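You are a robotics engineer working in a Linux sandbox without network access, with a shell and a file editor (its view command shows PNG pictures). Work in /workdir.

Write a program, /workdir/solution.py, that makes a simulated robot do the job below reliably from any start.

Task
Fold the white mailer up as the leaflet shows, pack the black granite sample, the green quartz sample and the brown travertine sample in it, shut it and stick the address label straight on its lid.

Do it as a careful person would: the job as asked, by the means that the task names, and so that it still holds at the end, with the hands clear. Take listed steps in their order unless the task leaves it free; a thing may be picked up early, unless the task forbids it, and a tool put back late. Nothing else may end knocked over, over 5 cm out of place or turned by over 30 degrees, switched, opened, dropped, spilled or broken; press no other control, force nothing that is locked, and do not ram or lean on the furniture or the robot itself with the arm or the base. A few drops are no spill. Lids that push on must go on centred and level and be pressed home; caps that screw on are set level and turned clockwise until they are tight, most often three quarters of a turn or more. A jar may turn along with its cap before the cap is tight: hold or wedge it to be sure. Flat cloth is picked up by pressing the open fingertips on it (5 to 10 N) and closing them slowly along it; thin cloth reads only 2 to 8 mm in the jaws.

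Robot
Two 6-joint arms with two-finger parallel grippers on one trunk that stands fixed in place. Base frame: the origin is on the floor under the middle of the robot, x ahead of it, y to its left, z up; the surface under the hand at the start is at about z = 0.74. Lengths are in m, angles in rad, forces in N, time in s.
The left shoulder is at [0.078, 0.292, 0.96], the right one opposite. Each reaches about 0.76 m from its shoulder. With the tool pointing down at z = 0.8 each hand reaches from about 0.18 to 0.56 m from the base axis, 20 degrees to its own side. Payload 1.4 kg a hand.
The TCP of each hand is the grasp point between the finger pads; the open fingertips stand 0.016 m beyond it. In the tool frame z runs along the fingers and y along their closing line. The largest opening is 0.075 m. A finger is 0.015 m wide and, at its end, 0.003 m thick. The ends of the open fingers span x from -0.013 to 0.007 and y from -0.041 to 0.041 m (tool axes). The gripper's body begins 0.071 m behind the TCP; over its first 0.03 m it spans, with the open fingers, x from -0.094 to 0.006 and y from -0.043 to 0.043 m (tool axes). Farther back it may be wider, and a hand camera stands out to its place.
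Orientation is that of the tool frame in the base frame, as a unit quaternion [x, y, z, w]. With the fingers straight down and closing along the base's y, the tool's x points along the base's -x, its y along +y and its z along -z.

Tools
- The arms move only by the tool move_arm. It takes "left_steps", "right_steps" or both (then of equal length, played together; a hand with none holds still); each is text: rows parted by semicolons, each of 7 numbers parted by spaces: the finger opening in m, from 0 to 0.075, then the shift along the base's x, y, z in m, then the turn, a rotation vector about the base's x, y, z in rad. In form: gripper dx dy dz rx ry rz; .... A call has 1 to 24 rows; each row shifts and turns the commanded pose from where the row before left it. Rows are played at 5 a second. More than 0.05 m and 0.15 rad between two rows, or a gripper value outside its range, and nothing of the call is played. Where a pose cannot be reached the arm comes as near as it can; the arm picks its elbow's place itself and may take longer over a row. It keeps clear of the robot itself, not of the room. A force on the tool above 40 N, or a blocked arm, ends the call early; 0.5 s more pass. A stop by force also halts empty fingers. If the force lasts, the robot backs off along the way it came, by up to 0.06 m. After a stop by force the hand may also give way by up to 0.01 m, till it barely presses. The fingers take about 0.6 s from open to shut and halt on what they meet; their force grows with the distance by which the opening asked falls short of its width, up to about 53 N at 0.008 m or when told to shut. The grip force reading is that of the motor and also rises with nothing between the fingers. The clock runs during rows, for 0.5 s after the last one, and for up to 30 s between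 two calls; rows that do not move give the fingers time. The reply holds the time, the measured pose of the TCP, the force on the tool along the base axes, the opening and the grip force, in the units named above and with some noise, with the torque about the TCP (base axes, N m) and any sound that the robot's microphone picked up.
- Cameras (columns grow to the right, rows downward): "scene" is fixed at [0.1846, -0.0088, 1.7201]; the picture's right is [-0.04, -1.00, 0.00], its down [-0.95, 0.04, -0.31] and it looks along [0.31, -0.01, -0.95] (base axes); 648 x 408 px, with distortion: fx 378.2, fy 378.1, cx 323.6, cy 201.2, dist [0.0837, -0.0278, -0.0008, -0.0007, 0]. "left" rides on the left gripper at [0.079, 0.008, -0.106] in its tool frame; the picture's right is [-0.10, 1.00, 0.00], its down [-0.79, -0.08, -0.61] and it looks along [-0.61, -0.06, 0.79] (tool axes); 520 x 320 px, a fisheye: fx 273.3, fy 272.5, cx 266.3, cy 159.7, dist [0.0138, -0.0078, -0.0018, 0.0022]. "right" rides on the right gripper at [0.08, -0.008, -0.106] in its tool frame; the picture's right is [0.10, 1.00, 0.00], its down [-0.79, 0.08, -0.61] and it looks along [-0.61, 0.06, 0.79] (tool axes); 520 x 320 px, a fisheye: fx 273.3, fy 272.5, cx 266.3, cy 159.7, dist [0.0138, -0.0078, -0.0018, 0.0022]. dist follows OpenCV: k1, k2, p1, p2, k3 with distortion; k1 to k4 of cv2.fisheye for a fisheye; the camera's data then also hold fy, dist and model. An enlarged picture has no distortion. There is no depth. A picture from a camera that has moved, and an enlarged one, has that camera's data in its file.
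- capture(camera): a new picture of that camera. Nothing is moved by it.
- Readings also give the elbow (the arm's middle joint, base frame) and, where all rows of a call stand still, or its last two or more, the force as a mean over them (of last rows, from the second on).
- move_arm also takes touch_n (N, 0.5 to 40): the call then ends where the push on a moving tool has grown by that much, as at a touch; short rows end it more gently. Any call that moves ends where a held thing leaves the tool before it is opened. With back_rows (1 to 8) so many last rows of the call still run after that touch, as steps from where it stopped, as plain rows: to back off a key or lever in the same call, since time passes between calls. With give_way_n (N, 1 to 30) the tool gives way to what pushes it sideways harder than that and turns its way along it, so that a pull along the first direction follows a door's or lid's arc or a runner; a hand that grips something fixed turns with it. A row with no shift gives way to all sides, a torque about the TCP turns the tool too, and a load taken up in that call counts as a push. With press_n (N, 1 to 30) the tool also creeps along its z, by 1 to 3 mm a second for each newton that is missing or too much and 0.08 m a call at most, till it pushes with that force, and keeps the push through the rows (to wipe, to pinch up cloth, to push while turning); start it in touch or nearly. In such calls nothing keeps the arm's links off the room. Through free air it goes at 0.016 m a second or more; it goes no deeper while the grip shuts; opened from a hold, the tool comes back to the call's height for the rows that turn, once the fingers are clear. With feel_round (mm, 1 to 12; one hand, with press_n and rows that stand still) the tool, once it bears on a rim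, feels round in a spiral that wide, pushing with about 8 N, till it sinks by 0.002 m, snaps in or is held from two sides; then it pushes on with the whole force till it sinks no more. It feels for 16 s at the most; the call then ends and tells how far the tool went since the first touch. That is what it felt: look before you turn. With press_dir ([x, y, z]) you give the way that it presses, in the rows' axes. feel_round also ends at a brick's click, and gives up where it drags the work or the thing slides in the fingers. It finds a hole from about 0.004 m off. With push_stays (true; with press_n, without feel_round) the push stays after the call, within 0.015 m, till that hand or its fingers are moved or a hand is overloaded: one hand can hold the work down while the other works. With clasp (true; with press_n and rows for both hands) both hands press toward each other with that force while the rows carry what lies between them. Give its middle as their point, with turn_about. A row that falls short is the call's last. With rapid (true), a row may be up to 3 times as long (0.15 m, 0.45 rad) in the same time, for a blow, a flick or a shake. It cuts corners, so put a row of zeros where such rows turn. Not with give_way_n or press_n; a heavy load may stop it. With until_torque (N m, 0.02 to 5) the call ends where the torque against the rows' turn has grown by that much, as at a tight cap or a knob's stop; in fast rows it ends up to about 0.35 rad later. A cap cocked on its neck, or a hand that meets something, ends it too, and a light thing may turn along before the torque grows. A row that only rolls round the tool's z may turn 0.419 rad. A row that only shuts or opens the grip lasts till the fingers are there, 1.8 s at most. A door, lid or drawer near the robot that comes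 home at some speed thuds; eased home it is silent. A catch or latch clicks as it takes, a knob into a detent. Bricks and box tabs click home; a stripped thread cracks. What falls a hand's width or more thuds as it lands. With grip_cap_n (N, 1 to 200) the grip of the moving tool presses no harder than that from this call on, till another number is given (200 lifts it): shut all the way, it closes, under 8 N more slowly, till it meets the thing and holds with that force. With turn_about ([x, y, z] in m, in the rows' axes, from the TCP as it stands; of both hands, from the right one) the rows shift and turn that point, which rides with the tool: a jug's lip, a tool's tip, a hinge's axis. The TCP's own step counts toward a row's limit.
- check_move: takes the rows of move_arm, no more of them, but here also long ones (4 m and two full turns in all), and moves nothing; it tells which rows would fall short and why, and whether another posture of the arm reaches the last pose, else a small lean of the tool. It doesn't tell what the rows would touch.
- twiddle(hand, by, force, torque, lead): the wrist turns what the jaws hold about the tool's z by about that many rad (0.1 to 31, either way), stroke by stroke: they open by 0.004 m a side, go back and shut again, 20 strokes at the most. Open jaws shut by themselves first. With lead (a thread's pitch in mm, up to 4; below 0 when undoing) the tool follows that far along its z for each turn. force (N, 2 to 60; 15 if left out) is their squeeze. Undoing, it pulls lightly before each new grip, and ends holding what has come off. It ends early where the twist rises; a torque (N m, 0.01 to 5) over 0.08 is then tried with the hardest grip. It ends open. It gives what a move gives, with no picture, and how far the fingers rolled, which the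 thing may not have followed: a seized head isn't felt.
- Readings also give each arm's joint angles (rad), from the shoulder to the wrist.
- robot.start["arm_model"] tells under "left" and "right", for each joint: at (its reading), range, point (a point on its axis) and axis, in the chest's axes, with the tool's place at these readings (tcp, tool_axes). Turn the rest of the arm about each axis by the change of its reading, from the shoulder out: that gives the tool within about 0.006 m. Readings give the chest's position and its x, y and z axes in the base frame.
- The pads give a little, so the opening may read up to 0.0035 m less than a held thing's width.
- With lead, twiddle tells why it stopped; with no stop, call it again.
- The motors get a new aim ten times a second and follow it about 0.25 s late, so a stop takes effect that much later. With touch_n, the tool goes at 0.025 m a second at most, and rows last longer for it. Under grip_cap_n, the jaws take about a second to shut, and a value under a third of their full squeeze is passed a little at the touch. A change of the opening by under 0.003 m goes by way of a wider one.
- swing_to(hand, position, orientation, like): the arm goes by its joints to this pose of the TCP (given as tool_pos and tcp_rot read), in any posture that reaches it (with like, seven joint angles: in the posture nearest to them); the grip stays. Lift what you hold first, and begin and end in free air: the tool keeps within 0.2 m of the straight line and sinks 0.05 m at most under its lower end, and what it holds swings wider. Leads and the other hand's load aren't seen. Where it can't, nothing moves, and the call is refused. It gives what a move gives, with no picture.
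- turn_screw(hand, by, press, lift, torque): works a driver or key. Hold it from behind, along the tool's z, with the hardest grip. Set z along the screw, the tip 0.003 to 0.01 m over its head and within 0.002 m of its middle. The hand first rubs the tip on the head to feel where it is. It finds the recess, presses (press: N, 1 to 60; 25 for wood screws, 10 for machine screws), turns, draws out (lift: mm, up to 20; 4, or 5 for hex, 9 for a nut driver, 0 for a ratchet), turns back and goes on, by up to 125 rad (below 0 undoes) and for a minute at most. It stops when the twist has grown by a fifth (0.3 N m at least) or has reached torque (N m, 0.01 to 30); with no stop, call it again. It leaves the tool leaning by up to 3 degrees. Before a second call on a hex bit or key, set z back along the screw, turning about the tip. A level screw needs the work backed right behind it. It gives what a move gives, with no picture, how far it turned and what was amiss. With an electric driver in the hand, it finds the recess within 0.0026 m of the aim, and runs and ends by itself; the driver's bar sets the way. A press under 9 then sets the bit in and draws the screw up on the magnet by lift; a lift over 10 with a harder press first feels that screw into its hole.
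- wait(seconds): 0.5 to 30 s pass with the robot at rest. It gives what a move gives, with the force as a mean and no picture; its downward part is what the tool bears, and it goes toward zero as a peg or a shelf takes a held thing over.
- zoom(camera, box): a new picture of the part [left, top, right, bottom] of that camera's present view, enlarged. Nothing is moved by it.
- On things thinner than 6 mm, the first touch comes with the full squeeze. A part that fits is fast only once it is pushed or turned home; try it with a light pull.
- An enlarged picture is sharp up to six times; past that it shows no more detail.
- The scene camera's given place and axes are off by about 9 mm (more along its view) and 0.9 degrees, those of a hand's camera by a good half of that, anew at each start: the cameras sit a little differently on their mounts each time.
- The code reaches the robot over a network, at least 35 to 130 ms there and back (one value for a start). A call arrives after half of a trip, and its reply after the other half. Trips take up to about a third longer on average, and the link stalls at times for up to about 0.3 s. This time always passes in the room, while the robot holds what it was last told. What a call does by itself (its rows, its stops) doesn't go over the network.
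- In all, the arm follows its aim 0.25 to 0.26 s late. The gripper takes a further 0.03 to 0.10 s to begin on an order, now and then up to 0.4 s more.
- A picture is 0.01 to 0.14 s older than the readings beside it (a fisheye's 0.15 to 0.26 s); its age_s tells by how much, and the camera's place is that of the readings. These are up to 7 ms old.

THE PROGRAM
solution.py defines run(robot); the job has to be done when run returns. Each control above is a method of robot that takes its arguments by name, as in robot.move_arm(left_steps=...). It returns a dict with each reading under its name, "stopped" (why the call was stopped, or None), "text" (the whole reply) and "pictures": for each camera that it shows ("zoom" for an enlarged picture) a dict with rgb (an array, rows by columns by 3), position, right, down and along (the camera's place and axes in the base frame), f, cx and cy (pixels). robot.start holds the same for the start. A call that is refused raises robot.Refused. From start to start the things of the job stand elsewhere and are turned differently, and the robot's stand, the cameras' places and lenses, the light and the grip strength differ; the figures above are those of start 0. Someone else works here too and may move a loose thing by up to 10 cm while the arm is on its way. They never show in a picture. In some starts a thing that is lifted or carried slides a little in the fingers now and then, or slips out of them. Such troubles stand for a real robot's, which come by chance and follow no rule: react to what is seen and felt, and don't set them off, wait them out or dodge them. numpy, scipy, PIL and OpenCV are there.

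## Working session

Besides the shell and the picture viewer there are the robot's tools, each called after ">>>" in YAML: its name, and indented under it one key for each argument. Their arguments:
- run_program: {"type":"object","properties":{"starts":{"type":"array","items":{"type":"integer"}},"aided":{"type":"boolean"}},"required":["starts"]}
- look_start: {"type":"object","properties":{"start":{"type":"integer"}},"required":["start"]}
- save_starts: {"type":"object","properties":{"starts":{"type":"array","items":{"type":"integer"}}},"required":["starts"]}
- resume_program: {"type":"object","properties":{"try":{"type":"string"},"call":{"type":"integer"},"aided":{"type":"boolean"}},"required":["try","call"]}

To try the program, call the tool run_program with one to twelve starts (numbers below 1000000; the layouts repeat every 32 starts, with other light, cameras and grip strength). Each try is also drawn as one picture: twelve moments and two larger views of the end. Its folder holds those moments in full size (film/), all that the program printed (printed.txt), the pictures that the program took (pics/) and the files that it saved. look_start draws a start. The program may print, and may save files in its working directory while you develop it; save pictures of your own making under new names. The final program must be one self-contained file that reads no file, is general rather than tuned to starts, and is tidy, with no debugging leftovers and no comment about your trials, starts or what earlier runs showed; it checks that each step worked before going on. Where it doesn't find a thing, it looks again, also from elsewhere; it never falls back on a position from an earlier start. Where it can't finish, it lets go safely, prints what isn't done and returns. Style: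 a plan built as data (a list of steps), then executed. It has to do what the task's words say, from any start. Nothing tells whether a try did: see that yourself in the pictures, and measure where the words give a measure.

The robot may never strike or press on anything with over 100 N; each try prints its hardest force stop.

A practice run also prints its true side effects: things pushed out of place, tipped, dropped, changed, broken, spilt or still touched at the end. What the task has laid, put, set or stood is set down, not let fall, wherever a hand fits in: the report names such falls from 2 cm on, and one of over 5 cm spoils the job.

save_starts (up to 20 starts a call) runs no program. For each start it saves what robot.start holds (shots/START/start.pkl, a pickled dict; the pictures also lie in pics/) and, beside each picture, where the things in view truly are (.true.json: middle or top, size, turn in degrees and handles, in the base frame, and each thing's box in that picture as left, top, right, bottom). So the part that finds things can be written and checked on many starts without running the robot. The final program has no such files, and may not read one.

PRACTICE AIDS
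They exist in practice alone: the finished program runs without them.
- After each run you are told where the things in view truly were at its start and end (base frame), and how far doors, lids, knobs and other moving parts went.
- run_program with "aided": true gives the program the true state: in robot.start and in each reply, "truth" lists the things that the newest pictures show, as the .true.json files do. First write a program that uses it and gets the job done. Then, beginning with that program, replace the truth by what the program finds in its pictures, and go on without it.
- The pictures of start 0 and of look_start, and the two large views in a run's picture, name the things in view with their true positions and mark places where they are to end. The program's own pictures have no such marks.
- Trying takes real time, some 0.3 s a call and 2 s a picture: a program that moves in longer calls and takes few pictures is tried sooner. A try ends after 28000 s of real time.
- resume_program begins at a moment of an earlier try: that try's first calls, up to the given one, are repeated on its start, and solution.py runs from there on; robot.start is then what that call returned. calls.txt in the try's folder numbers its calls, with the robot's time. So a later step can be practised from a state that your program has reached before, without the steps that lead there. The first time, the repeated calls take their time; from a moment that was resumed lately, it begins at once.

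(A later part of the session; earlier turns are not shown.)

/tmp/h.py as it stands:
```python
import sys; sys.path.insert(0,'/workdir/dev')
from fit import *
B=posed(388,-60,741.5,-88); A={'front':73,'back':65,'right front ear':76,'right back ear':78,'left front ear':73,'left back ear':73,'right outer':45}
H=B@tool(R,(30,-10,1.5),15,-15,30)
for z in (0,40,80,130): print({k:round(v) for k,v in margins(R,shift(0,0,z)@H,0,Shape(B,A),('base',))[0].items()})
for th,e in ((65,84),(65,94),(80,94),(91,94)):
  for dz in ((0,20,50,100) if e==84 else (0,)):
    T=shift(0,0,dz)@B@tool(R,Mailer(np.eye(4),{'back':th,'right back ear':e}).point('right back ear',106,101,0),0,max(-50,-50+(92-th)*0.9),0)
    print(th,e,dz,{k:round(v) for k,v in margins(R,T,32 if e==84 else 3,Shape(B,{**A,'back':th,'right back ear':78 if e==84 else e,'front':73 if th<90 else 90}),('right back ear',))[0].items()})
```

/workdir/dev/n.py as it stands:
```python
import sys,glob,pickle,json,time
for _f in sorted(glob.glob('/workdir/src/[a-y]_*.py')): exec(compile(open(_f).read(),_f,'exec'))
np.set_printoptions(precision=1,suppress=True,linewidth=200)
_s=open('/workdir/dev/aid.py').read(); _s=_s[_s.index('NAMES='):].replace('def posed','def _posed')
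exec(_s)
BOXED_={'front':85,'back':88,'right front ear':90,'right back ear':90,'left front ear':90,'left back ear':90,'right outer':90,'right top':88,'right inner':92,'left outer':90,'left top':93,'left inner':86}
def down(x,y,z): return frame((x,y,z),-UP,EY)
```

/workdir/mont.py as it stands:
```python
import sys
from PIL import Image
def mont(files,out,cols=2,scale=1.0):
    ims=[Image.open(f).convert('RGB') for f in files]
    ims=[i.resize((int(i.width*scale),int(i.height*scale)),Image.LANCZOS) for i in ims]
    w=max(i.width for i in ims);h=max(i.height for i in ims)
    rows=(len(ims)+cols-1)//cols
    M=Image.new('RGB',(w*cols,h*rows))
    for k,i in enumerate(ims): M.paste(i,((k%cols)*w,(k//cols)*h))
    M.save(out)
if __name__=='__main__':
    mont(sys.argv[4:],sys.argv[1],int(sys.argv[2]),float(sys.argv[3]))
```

```bash
cd /workdir && cat src/i_fold.py src/j_lid.py
```

```text
# ---------------------------------------------------------------- folding the walls

PUSHED = np.array([(u, 0, 0) for u in np.arange(-220, 221, 40)] + [(0, v, 0) for v in np.arange(-100, 281, 38)]
                  + [(u, v, 0) for u in (-100, -50, 50, 100) for v in (-90, 90, 180)]) + UP * CARD / 2


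def bear_down(job, hand, T, force):
    """Sets a fingertip down at a pose from above, and presses."""
    job.arms.go(hand, up(12, T))
    job.arms.settle({hand: up(12, T)})
    require(job.arms.touch(hand, 30), "the %s hand does not find the mailer" % hand)
    job.arms.press(hand, force)


def slide_once(job, goal):
    """Draws the flat blank toward a pose under a fingertip of each hand."""
    arms, room = job.arms, Room(raised(job.things()), floor=0)
    tips = moved(np.array([blend(job.box.pose, goal, share) for share in np.linspace(0, 1, 5)]), PUSHED)
    poses, ease = {}, {}
    for hand in SIDE:
        poses[hand] = np.tile(lying(0, 0, -90) @ sided(hand, tool((0, 0, 0), 20, -18, 20)), tips.shape[:2] + (1, 1))
        poses[hand][..., :3, 3] = tips
        free = room.clearance(balls_at(hand, joints_for(hand, poses[hand])[0], 0)).min(-1)
        ease[hand] = np.min([arms.spare(hand, poses[hand]), free, job.table.room(tips) - 10], (0, 1))
    between_hands = (tips[:, :, None, 1] - tips[:, None, :, 1]).min(0)
    score = np.minimum(np.minimum(ease[L][:, None], ease[R]), np.minimum(12, (between_hands - 90) / 6)) + np.minimum(between_hands, 260) / 100
    if score.max() < 4:
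        return False
    paths = {hand: poses[hand][:, i] for hand, i in zip(SIDE, np.unravel_index(score.argmax(), score.shape))}
    before = job.box.pose
    for hand in SIDE:
        job.travel(hand, up(50, paths[hand][0]), 0)
    job.look(L, R, creep=0)
    if apart(before, job.box.pose) < 12:
        for hand in SIDE:
            bear_down(job, hand, paths[hand][0], 14)
        arms.move({hand: [up(arms.aim[hand][2, 3] - T[2, 3], T) for T in paths[hand][1:]] for hand in SIDE}, step=12, press_n=14, press_dir=[0, 0, -1])
        lag = {hand: shift((arms.aim[hand] - arms.pose(hand))[:3, 3] * (1, 1, 0)) for hand in SIDE}
        arms.move({hand: [lag[hand] @ arms.aim[hand]] * 4 + [arms.aim[hand]] for hand in SIDE}, step=12)
        arms.move({hand: [up(70, arms.aim[hand])] for hand in SIDE})
        job.eyes.expect_pose(goal, 12, 5)
        job.look(L, R, creep=0)
    return True


def slide_blank(job):
    """Brings the flat blank to where a hand can get under its side."""
    for goal in job.slide:
        for _ in range(6):
            if apart(job.box.pose, goal) > (14 if goal is job.slide[-1] else 25):
                most = min(1, 50 / (1e-6 + abs(between(job.box.pose, goal)[5])))
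                require(any(slide_once(job, blend(job.box.pose, goal, most * share)) for share in (1, 0.6, 0.3)), "the blank cannot be slid")


def hold_base(job, hand, others):
    """Bears down on the base with a fingertip, clear of the given poses of the other hand."""
    if job.holder == (hand, "base"):
        return
    job.release()
    holds = job.on(hand, BASE_HOLDS)
    balls = balls_at(hand, joints_for(hand, holds)[0], 0)
    taken = balls_at(OTHER[hand], joints_for(OTHER[hand], job.on(OTHER[hand], others))[0], SCOOP_GAP)
    free = np.min([Room(raised(job.things()), other, floor=0).clearance(balls).min(1) for other in taken], 0)
    spare = np.minimum(job.arms.spare(hand, holds), job.arms.spare(hand, up(100, holds)))
    best = BASE_HOLDS[np.argmax(np.minimum(spare, free) + (spare + free) / 20)]
    if Room(NOTHING, job.arms.balls(OTHER[hand]), floor=0).clearance(balls_at(hand, joints_for(hand, job.on(hand, up(70, best)))[0], 0)).min() < 40:
        job.travel(OTHER[hand], job.on(OTHER[hand], scoop(-14, 110)))
    job.approach(hand, up(70, best), 0)
    bear_down(job, hand, job.on(hand, best), 18)
    job.holder = (hand, "base")


def get_under(job, hand, then):
    """Works a finger under the end of a flat side chain, and goes on through some more poses."""
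    arms = job.arms
    job.approach(hand, scoop(-14, 60), SCOOP_GAP)
    beside = job.on(hand, scoop(-14, 0))
    arms.go(hand, up(12, beside))
    arms.settle({hand: up(12, beside)})
    level = 1.5
    if job.table.room(job.box.point("base", SIDE[hand] * (CHAIN_END + 14), 0)) > 10 and arms.touch(hand, 20, 6):
        level = (arms.pose(hand) - beside)[2, 3]
    arms.go(hand, *up(level, job.on(hand, SCOOP_UP)), step=6)
    arms.go(hand, *up(level, job.on(hand, SCOOP_UNDER + then)), step=14)


def take_up(job):
    """Grips the blank by a side chain and lifts it."""
    arms, hand = job.arms, job.carrier
    hold_base(job, OTHER[hand], SCOOP_UP + SCOOP_UNDER)
    get_under(job, hand, SCOOP_GRIP)
    arms.go(hand, job.on(hand, chain_grip()), gap=25, step=10)
    arms.grip(hand, 1, 5, "the side of the blank")
    job.rest(OTHER[hand])
    arms.carrying = True
    arms.lift(hand, 270, step=20)


def carry(job, T):
    """Takes the hanging blank through the air, by the arm's joints."""
    hand = job.carrier
    job.arms.go(hand, *arm_at(hand, np.linspace(*joints_for(hand, np.array([job.arms.aim[hand], T]))[0], 7)[1:])[0], step=22)


def fold_front(job):
    """Folds the front wall in the air: one hand turns the wall and the other the blank."""
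    arms, hand, other = job.arms, job.carrier, OTHER[job.carrier]

    def stage(share):
        grip = job.places["twist"] @ carried(hand, twist(share))
        box = hanging(job.box.bent({"front": max(135 * share, job.box.angles["front"])}), hand, grip)
        return box, {hand: grip, other: placed(box, other, front_grip(facing(box, other)))}

    def through(shares):
        arms.move({one: [stage(share)[1][one] for share in shares] for one in SIDE}, step=20)

    box, poses = stage(job.box.angles["front"] / 135)
    carry(job, poses[hand])
    arms.settle({hand: poses[hand]})
    arms.travel(other, behind(70, poses[other]), np.vstack([box.points(), job.table.points()]), SCOOP_GAP)
    arms.settle({other: behind(70, poses[other])})
    arms.go(other, poses[other])
    arms.grip(other, 1, 5, "the front wall")
    through(np.linspace(max(0, job.box.angles["front"] / 135), 1, 11)[1:])
    arms.wait(10)
    through((0.9, 0.8, 0.7, 0.63))
    arms.carrying = False
    arms.jaws(other, 40)
    arms.back_off(other, 70)
    arms.carrying = True
    job.eyes.expect({"front": STANDING["front"]})
    arms.travel(other, REST[other], np.vstack([hanging(job.box, hand, arms.pose(hand)).points(), job.table.points()]))


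def fold_back(job):
    """Folds the back wall against the table by tipping the base over it."""
    arms, hand = job.arms, job.carrier
    there, back = (job.places["topple"] @ carried(hand, poses) for poses in (TOPPLE, RIGHTING))
    carry(job, there[0])
    arms.settle({hand: there[0]})
    arms.go(hand, *there[1:], step=20)
    arms.wait(15)
    arms.go(hand, *back, step=20)
    job.eyes.expect({"back": STANDING["back"]})


def set_down(job):
    """Lays the blank where its sides are to be folded."""
    arms, hand = job.arms, job.carrier
    T = placed(Mailer(job.places["sides"]), hand, chain_grip())
    carry(job, up(250, T))
    arms.go(hand, up(10, T), step=18)
    arms.settle({hand: T})
    arms.carrying = False
    arms.jaws(hand, 30)
    arms.back_off(hand, 55, step=15)
    arms.lift(hand, 80)
    job.eyes.expect_pose(job.places["sides"], 12, 5)
    job.look(hand)


def fold_ends(job):
    """Folds the front and the back wall up."""
    take_up(job)
    if job.box.angles["front"] < 60:
        fold_front(job)
    if job.box.angles["back"] < 45:
        fold_back(job)
    set_down(job)
    require(job.box.angles["front"] > 60 and job.box.angles["back"] > 45, "a wall has not stayed up")


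def fold_ear(job, hand, end):
    """Pushes an ear in, well past square, so that it stays there."""
    arms, ear = job.arms, "%s %s ear" % (hand, end)
    if job.box.angles[ear] > 62:
        return
    hold_base(job, OTHER[hand], [ear_push(job.seen_by(hand), wall, angle) for wall in EAR_LEANS for angle in (75, 145)])
    now = max(job.box.angles[ear], 0)
    job.approach(hand, up(30, behind(70, ear_push(job.seen_by(hand), end, now, 16))), 0)
    box = job.seen_by(hand)
    start = job.on(hand, ear_push(box, end, now, 16))
    arms.go(hand, up(20, start))
    arms.settle({hand: up(20, start)})
    arms.go(hand, start, *job.on(hand, [ear_push(box, end, angle) for angle in np.linspace(now, 145, 8)]), step=12)
    arms.wait(7)
    arms.go(hand, *job.on(hand, [ear_push(box, end, angle) for angle in (115, 90, 65, 50)]), step=15)
    arms.go(hand, job.on(hand, up(30, behind(70, ear_push(box, end, 45, 12)))))
    job.eyes.expect({ear: 76})
    job.eyes.expect({end: job.box.angles[end]}, 5)
    job.look(hand)
    require(job.box.angles[ear] > 62, "the %s has not stayed in" % ear)


def hold_side(job, hand):
    """Grips a finished side and bears down on it."""
    if job.holder == (hand, "side"):
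        return
    job.release()
    job.approach(hand, behind(75, SIDE_SEAT), 26)
    job.arms.go(hand, job.on(hand, SIDE_SEAT), step=15)
    job.arms.jaws(hand, 11)
    job.arms.touch(hand, 30)
    job.arms.grip(hand, 5, 12, "the side")
    job.arms.press(hand, 20)
    job.holder = (hand, "side")


def spread_ears(job, hand):
    """Pushes both ears of the second side in again, once the first side keeps their walls upright."""
    arms, ears = job.arms, ["%s %s ear" % (hand, end) for end in EAR_LEANS]
    hold_side(job, OTHER[hand])
    job.approach(hand, up(60, ears_spread(50)[0]), 28)
    for angles, pause in (((50, 70, 90, 105, 120, 135, 150, 160), 6), ((150, 135, 120, 105, 90, 70), 0.5)):
        poses, gaps = zip(*map(ears_spread, angles))
        arms.go(hand, *job.on(hand, poses), gap=gaps, step=8)
        arms.wait(pause)
    arms.lift(hand, 70)
    job.eyes.expect(dict.fromkeys(ears, 90), 6)


def raise_side(job, hand):
    """Lifts a side chain and creases it at the base."""
    arms, outer = job.arms, hand + " outer"
    if job.box.angles[outer] > 25:
        return
    if OTHER[hand] in job.locked:
        hold_side(job, OTHER[hand])
    else:
        hold_base(job, OTHER[hand], SCOOP_UNDER + [chain_push(100)])
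    get_under(job, hand, [scoop(35, 35, 50, 0, 0, 6)])
    arms.go(hand, *job.on(hand, [chain_push(angle) for angle in (30, 45, 60, 75, 90 if job.locked else 100)]), step=15)
    arms.wait(4)
    arms.go(hand, *job.on(hand, [chain_push(angle) for angle in (80, 60, 40)]), step=15)
    arms.back_off(hand, 60)
    job.eyes.expect({outer: 45})
    job.look(hand)
    require(job.box.angles[outer] > 25, "the %s side has not stayed up" % hand)


def brace_walls(job, hand):
    """Holds the front and the back wall upright by this hand's two ears."""
    arms, other = job.arms, OTHER[hand]
    if job.holder == (hand, "ears"):
        return
    job.release()
    job.approach(hand, brace(job.box.angles["front"], 86, 75), 36)
    front = job.box.angles["front"]
    arms.go(hand, job.on(hand, brace(front, 86, 15)), step=15)
    arms.settle({hand: job.on(hand, brace(front, 86, 13))})
    job.holder = (hand, "loose")
    require(arms.touch(hand, 35), "the %s hand does not find the front ear" % hand)
    landed = arms.aim[hand] @ inverse(job.on(hand, brace(front, 86)))
    for angle in (min(front + 10, 88), 88, 93):
        arms.go(hand, landed @ job.on(hand, brace(angle)), step=4, press_n=10, press_dir=[0, 0, -1])
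    arms.press(hand, 14)
    job.eyes.expect({"front": 90, hand + " front ear": 90, hand + " back ear": 85, other + " front ear": 85}, 5)
    job.approach(other, up(60, ear_grip(job.box.angles["back"], 84)), 32)
    back = job.box.angles["back"]
    arms.go(other, job.on(other, ear_grip(back, (job.box.angles[other + " back ear"] + 90) / 2)), step=12)
    arms.go(other, *[job.on(other, ear_grip(back))] * 4, gap=0, grip_cap_n=200)
    require(1 < arms.opening(other) < 5, "the %s hand has missed the back ear" % other)
    arms.go(other, *job.on(other, [ear_grip(angle) for angle in np.linspace(back, 97, 5)[1:]]), step=6)
    arms.jaws(hand, 0)
    arms.press(hand, 16)
    arms.jaws(other, 22)
    arms.go(other, behind(30, arms.aim[other]), up(60, behind(50, arms.aim[other])))
    job.eyes.expect({"back": 89, hand + " back ear": 90, other + " back ear": 85}, 4)
    job.holder = (hand, "ears")


def lock_side(job, hand):
    """Rolls a side chain over the ears and presses it down till its tabs click."""
    arms, other = job.arms, OTHER[hand]
    if job.locked:
        hold_side(job, other)
    else:
        brace_walls(job, other)
    job.approach(hand, behind(70, ROLL_OUTSIDE), WIDE)
    arms.go(hand, job.on(hand, ROLL_OUTSIDE))
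    arms.settle({hand: job.on(hand, ROLL_OUTSIDE)})
    arms.go(hand, *job.on(hand, ROLL_OVER), step=12)
    for T, gap in zip(job.on(hand, ROLL_DOWN), CURL_GAPS):
        arms.go(hand, T, gap=gap, step=8, grip_cap_n=25)
    arms.heard = ""
    arms.go(hand, *[job.on(hand, SIDE_SQUEEZE)] * 2, gap=14, grip_cap_n=200)
    arms.go(hand, *[job.on(hand, SIDE_SQUEEZE)] * 4, gap=0)
    arms.go(hand, *[job.on(hand, SIDE_SEAT)] * 2, gap=11, step=8)
    arms.touch(hand, 30)
    arms.press(hand, 18)
    job.eyes.expect({name: 90 for name in CREASES if name.startswith(hand) and "wing" not in name}, 3)
    require("click" in arms.heard, "the %s side has not clicked home" % hand)
    job.locked.append(hand)
    arms.jaws(hand, 0)
    arms.press(hand, 20)
    job.release()
    job.holder = (hand, "side")


# ---------------------------------------------------------------- the lid and the label

def move_box(job, goal):
    """Slides the folded box to a pose by one of its sides."""
    arms = job.arms
    for _ in range(3):
        if apart(job.box.pose, goal) < 14:
            return
        ends = np.array([job.box.pose, goal])
        hand = max(SIDE, key=lambda one: arms.spare(one, ends @ sided(one, SIDE_GRIP)).min() - 20 * SIDE[one] * np.sign(goal[1, 3]))
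        job.rest(OTHER[hand])
        job.approach(hand, behind(65, SIDE_GRIP), 26)
        arms.go(hand, job.on(hand, SIDE_GRIP), step=15)
        arms.settle({hand: job.on(hand, SIDE_GRIP)})
        arms.grip(hand, 5, 12, "the side")
        arms.follow({hand: [goal @ sided(hand, SIDE_GRIP)]}, slack=10, step=12)
        arms.jaws(hand, 26)
        arms.back_off(hand, 65)
        job.eyes.expect_pose(goal, 6, 3)
        job.look(hand)


def place_box(job):
    """Brings the box to where both hands can work its lid."""
    job.release()
    job.look()
    job.tucker = max(SIDE, key=lambda hand: shutting(hand).best(job, shutting_place(hand)[None], apart(job.box.pose, shutting_place(hand)) / 50)[1])
    move_box(job, shutting_place(job.tucker))


def crease_flap(job):
    """Bends the tuck flap once, so that it folds at its crease later."""
    arms, hand = job.arms, job.tucker
    if job.box.angles["flap"] > 20:
        return
    job.rest(OTHER[hand])
    job.approach(hand, behind(60, flap_grip(job.seen_by(hand), 0)), 30)
    box = job.seen_by(hand)
    arms.go(hand, job.on(hand, flap_grip(box, 0)))
    arms.grip(hand, 1, 5, "the flap")
    arms.go(hand, *up(-2, job.on(hand, [flap_grip(box, angle) for angle in (10, 20, 30, 40, 50, 58, 66)])), step=12)
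    arms.wait(4)
    arms.go(hand, *job.on(hand, [flap_grip(box, angle) for angle in (55, 45, 35)]), step=12)
    arms.jaws(hand, 30)
    arms.back_off(hand, 60)
    job.eyes.expect({"flap": 32})
    job.look(hand)
    require(job.box.angles["flap"] > 15, "the flap has not taken its crease")


def start_wings(job):
    """Folds both wings in and tips the lid till they are within the sides."""
    arms, slants = job.arms, dict(zip((job.tucker, OTHER[job.tucker]), WING_SLANTS))

    def grip(hand, wing, lid):
        return wing_grip(job.seen_by(hand), wing, lid, slants[hand])

    def now(hand):
        return grip(hand, job.box.angles[hand + " wing"], job.box.angles["lid"])

    for hand in slants:
        job.approach(hand, behind(65, now(hand)), 30)
    arms.move({hand: [job.on(hand, now(hand))] for hand in SIDE}, step=12)
    arms.move({hand: [arms.aim[hand]] * 3 for hand in SIDE}, dict.fromkeys(SIDE, 0), grip_cap_n=200)
    require(all(1 < arms.opening(hand) < 5 for hand in SIDE), "a hand has missed its wing")
    lid = job.box.angles["lid"]
    arms.move({hand: up(-4, job.on(hand, [grip(hand, wing, lid) for wing in np.linspace(job.box.angles[hand + " wing"], 94, 7)[1:]]))
               for hand in SIDE}, step=12)
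    arms.move({hand: up(-4, job.on(hand, [grip(hand, 94, angle) for angle in np.linspace(lid, 40, 6)[1:]])) for hand in SIDE}, step=12)
    arms.wait(3)
    job.eyes.expect({"lid": 38, "left wing": 90, "right wing": 90}, 5)


def tuck_lid(job):
    """One finger closes the lid while the other folds the flap and guides it in behind the front wall."""
    arms, hand, other = job.arms, job.tucker, OTHER[job.tucker]

    def on_lid(angle, off=6):
        return job.on(other, lid_push(job.seen_by(other), angle, off))

    arms.jaws(other, 20)
    arms.back_off(other, 55)
    job.approach(other, lid_push(job.seen_by(other), 38, 24), 0, tilt=2, slide=10)
    arms.follow({other: [on_lid(job.box.angles["lid"], 7)]}, slack=6)
    arms.jaws(hand, 20)
    arms.back_off(hand, 55)
    job.approach(hand, up(22, flap_push(job.seen_by(hand), job.box.angles["lid"], job.box.angles["flap"], 22, 5)), 0, tilt=1)
    for row in FLAP_FOLD:
        arms.follow({hand: [job.on(hand, flap_push(job.seen_by(hand), *row))], other: [on_lid(row[0])]}, slack=6, step=6)
    arms.follow({hand: [job.on(hand, SHOEHORN)], other: [on_lid(41)]}, slack=6, step=6)
    arms.follow({other: [on_lid(angle) for angle in (45, 49, 53, 57, 61, 65)]}, slack=6, step=6)
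    arms.back_off(hand, 50)
    arms.unload(other)
    arms.go(other, *[on_lid(angle) for angle in (70, 78, 85)], step=6)
    arms.touch(other, 25, 9)
    arms.press(other, 14)
    arms.wait(8)
    arms.lift(other, 60, step=6)
    job.eyes.expect({"lid": 92, "flap": 88, "left wing": 90, "right wing": 90}, 5)
    job.look(L, R, slide=10)
    require(job.box.angles["back"] + job.box.angles["lid"] > 172, "the lid has not stayed shut")


def shut_lid(job):
    start_wings(job)
    tuck_lid(job)


def stick_label(job):
    """Peels the label off its feeder, lays it straight on the lid and dabs it down."""
    arms, hand, other = job.arms, R, L

    def on_lid():
        return job.box.pose @ shift(LABEL_ASIDE, 0, 74)

    def ease(way):
        poses = np.array([behind(45, job.table.label @ label_pinch(0, 15, *way)), job.table.label @ label_pinch(0, 15, *way),
                          job.table.label @ label_pinch(80, 15, *way), on_lid() @ label_pinch(55, 22, *way), on_lid() @ label_pinch(10, 22, *way)])
        room = Room(job.things(without=["label"]), floor=TABLE - 5)
        return min(arms.spare(hand, poses).min(), room.clearance(balls_at(hand, joints_for(hand, poses)[0], 20))[:, FINGERS:].min(), 10) - abs(way[1]) / 10

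    job.rest(L, R)
    job.look()
    job.table.see_label()
    way = max(((flip, slant) for flip in (1, -1) for slant in (0, -15, 15, -30, 30, -45, 45)), key=ease)
    label = job.table.label
    job.travel(hand, behind(45, label @ label_pinch(0, 15, *way)), 30)
    arms.settle({hand: behind(45, label @ label_pinch(0, 15, *way))})
    arms.follow({hand: [label @ label_pinch(0, 15, *way)]}, slack=8)
    arms.jaws(hand, 10)
    arms.jaws(hand, 0, grip_cap_n=200)
    arms.go(hand, *[label @ label_pinch(height, 15, *way, along) for along, height in ((-27, 7), (-26, 15), (-24, 25), (-20, 45), (-20, 80))], step=6)
    job.travel(hand, on_lid() @ label_pinch(70, 22, *way, -31), without=["label"], bulk=25)
    job.look()
    arms.settle({hand: on_lid() @ label_pinch(55, 22, *way, -31)})
    arms.follow({hand: [on_lid() @ label_pinch(height, 22, *way, -30) for height in (38, 28, 18, 9)]}, slack=6)
    dabs = [on_lid() @ sided(other, tool((0, v, 0), 25, 0, 90)) for v in (24, 8, -8, -22)]
    job.travel(other, up(30, dabs[0]), 30)
    bear_down(job, other, dabs[0], 8)
    arms.jaws(hand, 10)
    arms.go(hand, shift(-35 * unit(arms.aim[hand][:3, 2] * (1, 1, 0))) @ arms.aim[hand], step=3)
    arms.back_off(hand, 50)
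    for T in dabs[1:]:
        arms.lift(other, 12)
        bear_down(job, other, T, 8)
    arms.lift(other, 60)
    job.rest(L, R)
```

```bash
cd /workdir && cat runs/087_start9/log.txt | cut -c1-220; tail -n 16 runs/087_start14/log.txt | cut -c1-220; ls runs/087_start14/pics | tail -20; cat dev/vt.py; cat solution.py
```

```text
[0 0s] == 0 find the things on the table
[3 2s] look  0.88  (410 33 -120)  | err (-14 1 -0)  0.1s
[6 2s] TROUBLE Trouble('a sample is not in sight') ['survey:101', 'require:11']
[6 2s]     L (290 400 921) d (-0 0 1 0 0 0) F (0 -1 1) g75.0
[6 2s]     R (298 -400 935) d (0 -0 0 -0 -0 -0) F (-0 0 -1) g75.0
[6 2s]   T  (410 33 742) (-120 0 0) 

[67 83s] stone black scene False (370 165) err(-5 -1 0)
[68 83s] look  0.98  (465 -46 -112)  | err (-9 -0 -1)  0.1s
[71 86s] stone black left False (371 165) err(-4 -1 0)
[73 89s] stone black scene False (371 165) err(-4 -1 0)
[74 89s] look  0.98  (465 -46 -112)  | err (-9 -0 -1)  0.1s
[77 93s] stone black left False (370 165) err(-5 -1 0)
[79 96s] stone black scene False (370 165) err(-5 -1 0)
[80 96s] look  0.98  (465 -46 -112)  | err (-9 -0 -1)  0.1s
[83 99s] stone black left False (370 165) err(-5 -1 0)
[85 102s] stone black scene False (370 165) err(-5 -1 0)
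[86 102s] look  0.98  (465 -46 -112)  | err (-9 -0 -1)  0.1s
[87 102s] TROUBLE Trouble('the black granite sample does not stay in place') ['clear_stones:103', 'park_stone:83', 'pick_stone:56']
[87 102s]     L (289 399 921) d (-1 -1 1 0 -0 0) F (-0 -1 -0) g70.0
[87 102s]     R (290 -398 918) d (0 1 0 0 -0 -0) F (-0 0 0) g74.9
[87 102s]   T  (465 -46 742) (-112 0 0) 

087_scene.json
087_scene.png
089_left.json
089_left.png
092_zoom.json
092_zoom.png
093_zoom.json
093_zoom.png
094_scene.json
094_scene.png
096_left.json
096_left.png
099_zoom.json
099_zoom.png
100_zoom.json
100_zoom.png
101_scene.json
101_scene.png
102_scene.json
102_scene.png
import sys; sys.path.insert(0,'/workdir/dev')
from n import *
class Shots:
    def __init__(s,k): s.start=pickle.load(open(f'/workdir/shots/{k}/start.pkl','rb'))
    def capture(s,camera): return s.start
    def zoom(s,camera,box): return {'pictures':{'zoom':s.start['pictures']['scene']}}
for k in range(16):
    r=Shots(k); a=Arms(r); e=Eyes(r,a); T={t['name']:t for t in json.load(open(f'/workdir/shots/{k}/pics/000_scene.true.json'))['things']}
    P=lambda n: lying(*(1000*np.array(T[n]['centre'][:2])),T[n]['yaw'])
    t0=time.time(); e.search(np.arange(0,360,5)); ok=e.learn([e.take(around=e.box.points())]); G=P('white mailer')@inverse(e.box.pose)
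    t=Table(e); ok2=t.find_stones(STONES)
    def d(n,X,per=180): x=between(P(n),G@X); return f1([x[0],x[1],wrap(x[5],per)])
    print(k,ok,f1(between(P('white mailer'),e.box.pose)[[0,1,5]]),f1(t.low),f1(t.high-t.low),'leaf',int(t.leaflet[:,0].min()),'label',t.label is not None and 'address label' in T and d('address label',t.label,360),ok2,[d(n,t.stones[n]) for n in t.stones if n in T],len([n for n in STONES if n in T]),'%.1fs'%(time.time()-t0))
import sys; sys.path.insert(0,'/workdir/dev')
from h import *
run=runner(PLAN,traced=(7,))
```

```bash
cd /workdir && cat dev/mont.py; ls runs/087_start9/pics; python3 dev/mont.py /tmp/m.png 2 1 runs/087_start14/pics/096_left.png runs/087_start14/pics/099_zoom.png runs/087_start14/pics/101_scene.png $(ls runs/087_start9/pics/*scene.png | tail -1); cat runs/087_start14/pics/096_left.json; cat runs/087_start14/pics/099_zoom.json
```

```text
000_left.json
000_left.png
000_right.json
000_right.png
000_scene.json
000_scene.png
002_scene.json
002_scene.png
003_zoom.json
003_zoom.png
004_scene.json
004_scene.png
005_zoom.json
005_zoom.png
006_scene.json
006_scene.png
007_scene.json
007_scene.png
{"position": [0.2123, 0.1413, 0.8694], "right": [-0.0943, 0.9953, 0.0252], "down": [0.3908, 0.0137, 0.9203], "along": [0.9156, 0.0967, -0.3902], "f": 273.3, "cx": 266.3, "cy": 159.7, "fy": 272.5, "dist": [0.0138, -0.0078, -0.0018, 0.0022], "model": "fisheye", "age_s": 0.203}{"position": [0.3881, 0.0062, 1.8317], "right": [0.5915, -0.8063, 0.0], "down": [-0.8008, -0.5874, -0.1173], "along": [0.0946, 0.0694, -0.9931], "f": 1811.4, "cx": 570.1, "cy": 149.0, "age_s": 0.092}cat: dev/mont.py: No such file or directory
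python3.13: can't open file '/workdir/dev/mont.py': [Errno 2] No such file or directory
```

View /tmp/m.png

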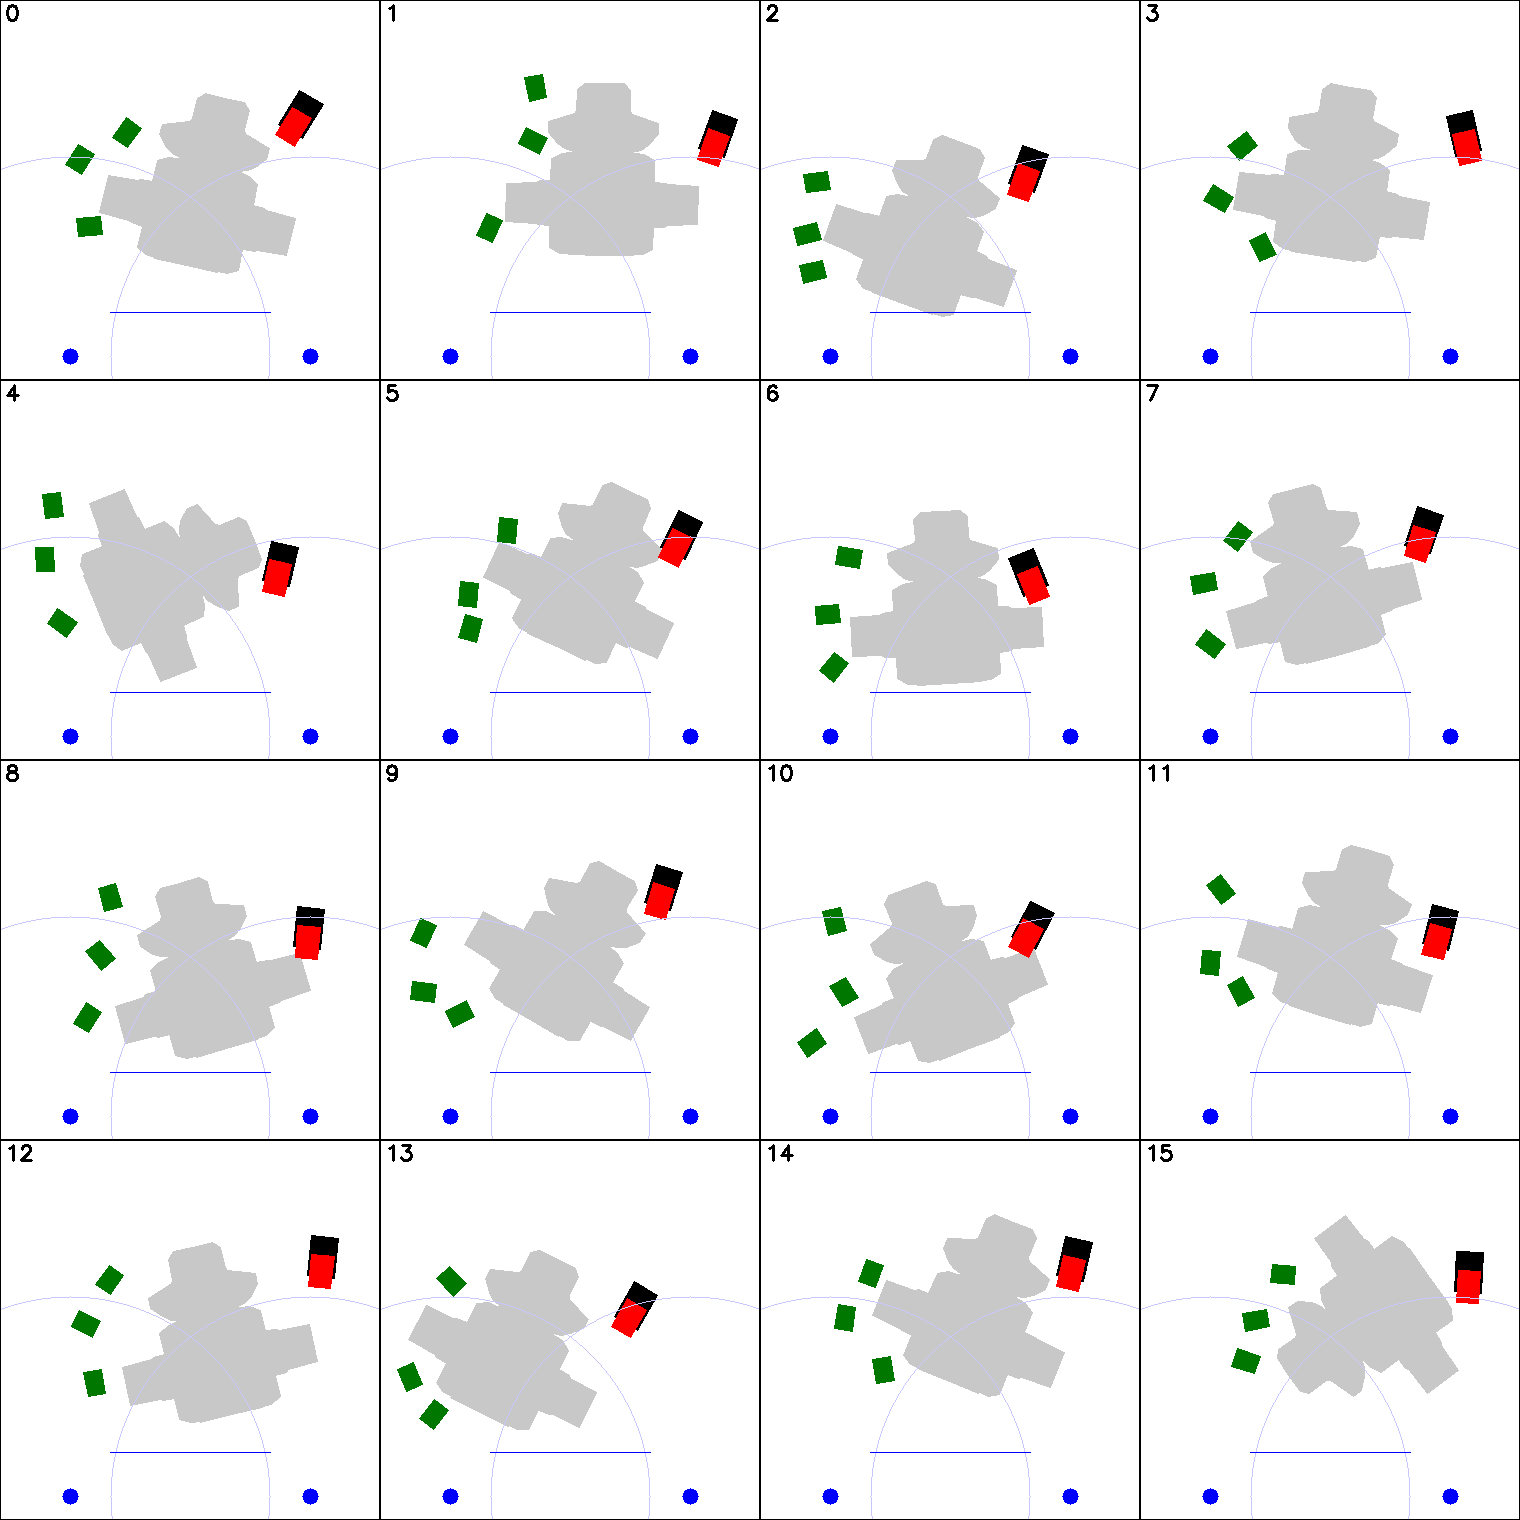

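```bash
cd /workdir && ls; cat > dev/mont.py <<'E'
import sys,cv2,numpy as np
out,cols,scale,*files=sys.argv[1:]; cols=int(cols); scale=float(scale)
ims=[cv2.imread(f) for f in files]; W=int(648*scale); H=int(408*scale)
cells=[]
for f,im in zip(files,ims):
    k=min(W/im.shape[1],H/im.shape[0]); im=cv2.resize(im,None,fx=k,fy=k,interpolation=cv2.INTER_AREA if k<1 else cv2.INTER_CUBIC)[:H,:W]
    c=np.zeros((H,W,3),np.uint8); c[:im.shape[0],:im.shape[1]]=im; cv2.putText(c,f.split('/')[-1][:-4],(3,12),0,.45,(0,0,255),1); cells.append(c)
while len(cells)%cols: cells.append(np.zeros((H,W,3),np.uint8))
cv2.imwrite(out,np.vstack([np.hstack(cells[i:i+cols]) for i in range(0,len(cells),cols)]))
E
python3 dev/mont.py /tmp/m.png 2 1 runs/087_start14/pics/096_left.png runs/087_start14/pics/099_zoom.png runs/087_start14/pics/101_scene.png $(ls runs/087_start9/pics/*scene.png | tail -1)
```

```text
dev
lg.sh
mont.py
pics
runs
shots
solution.py
src
start0
```

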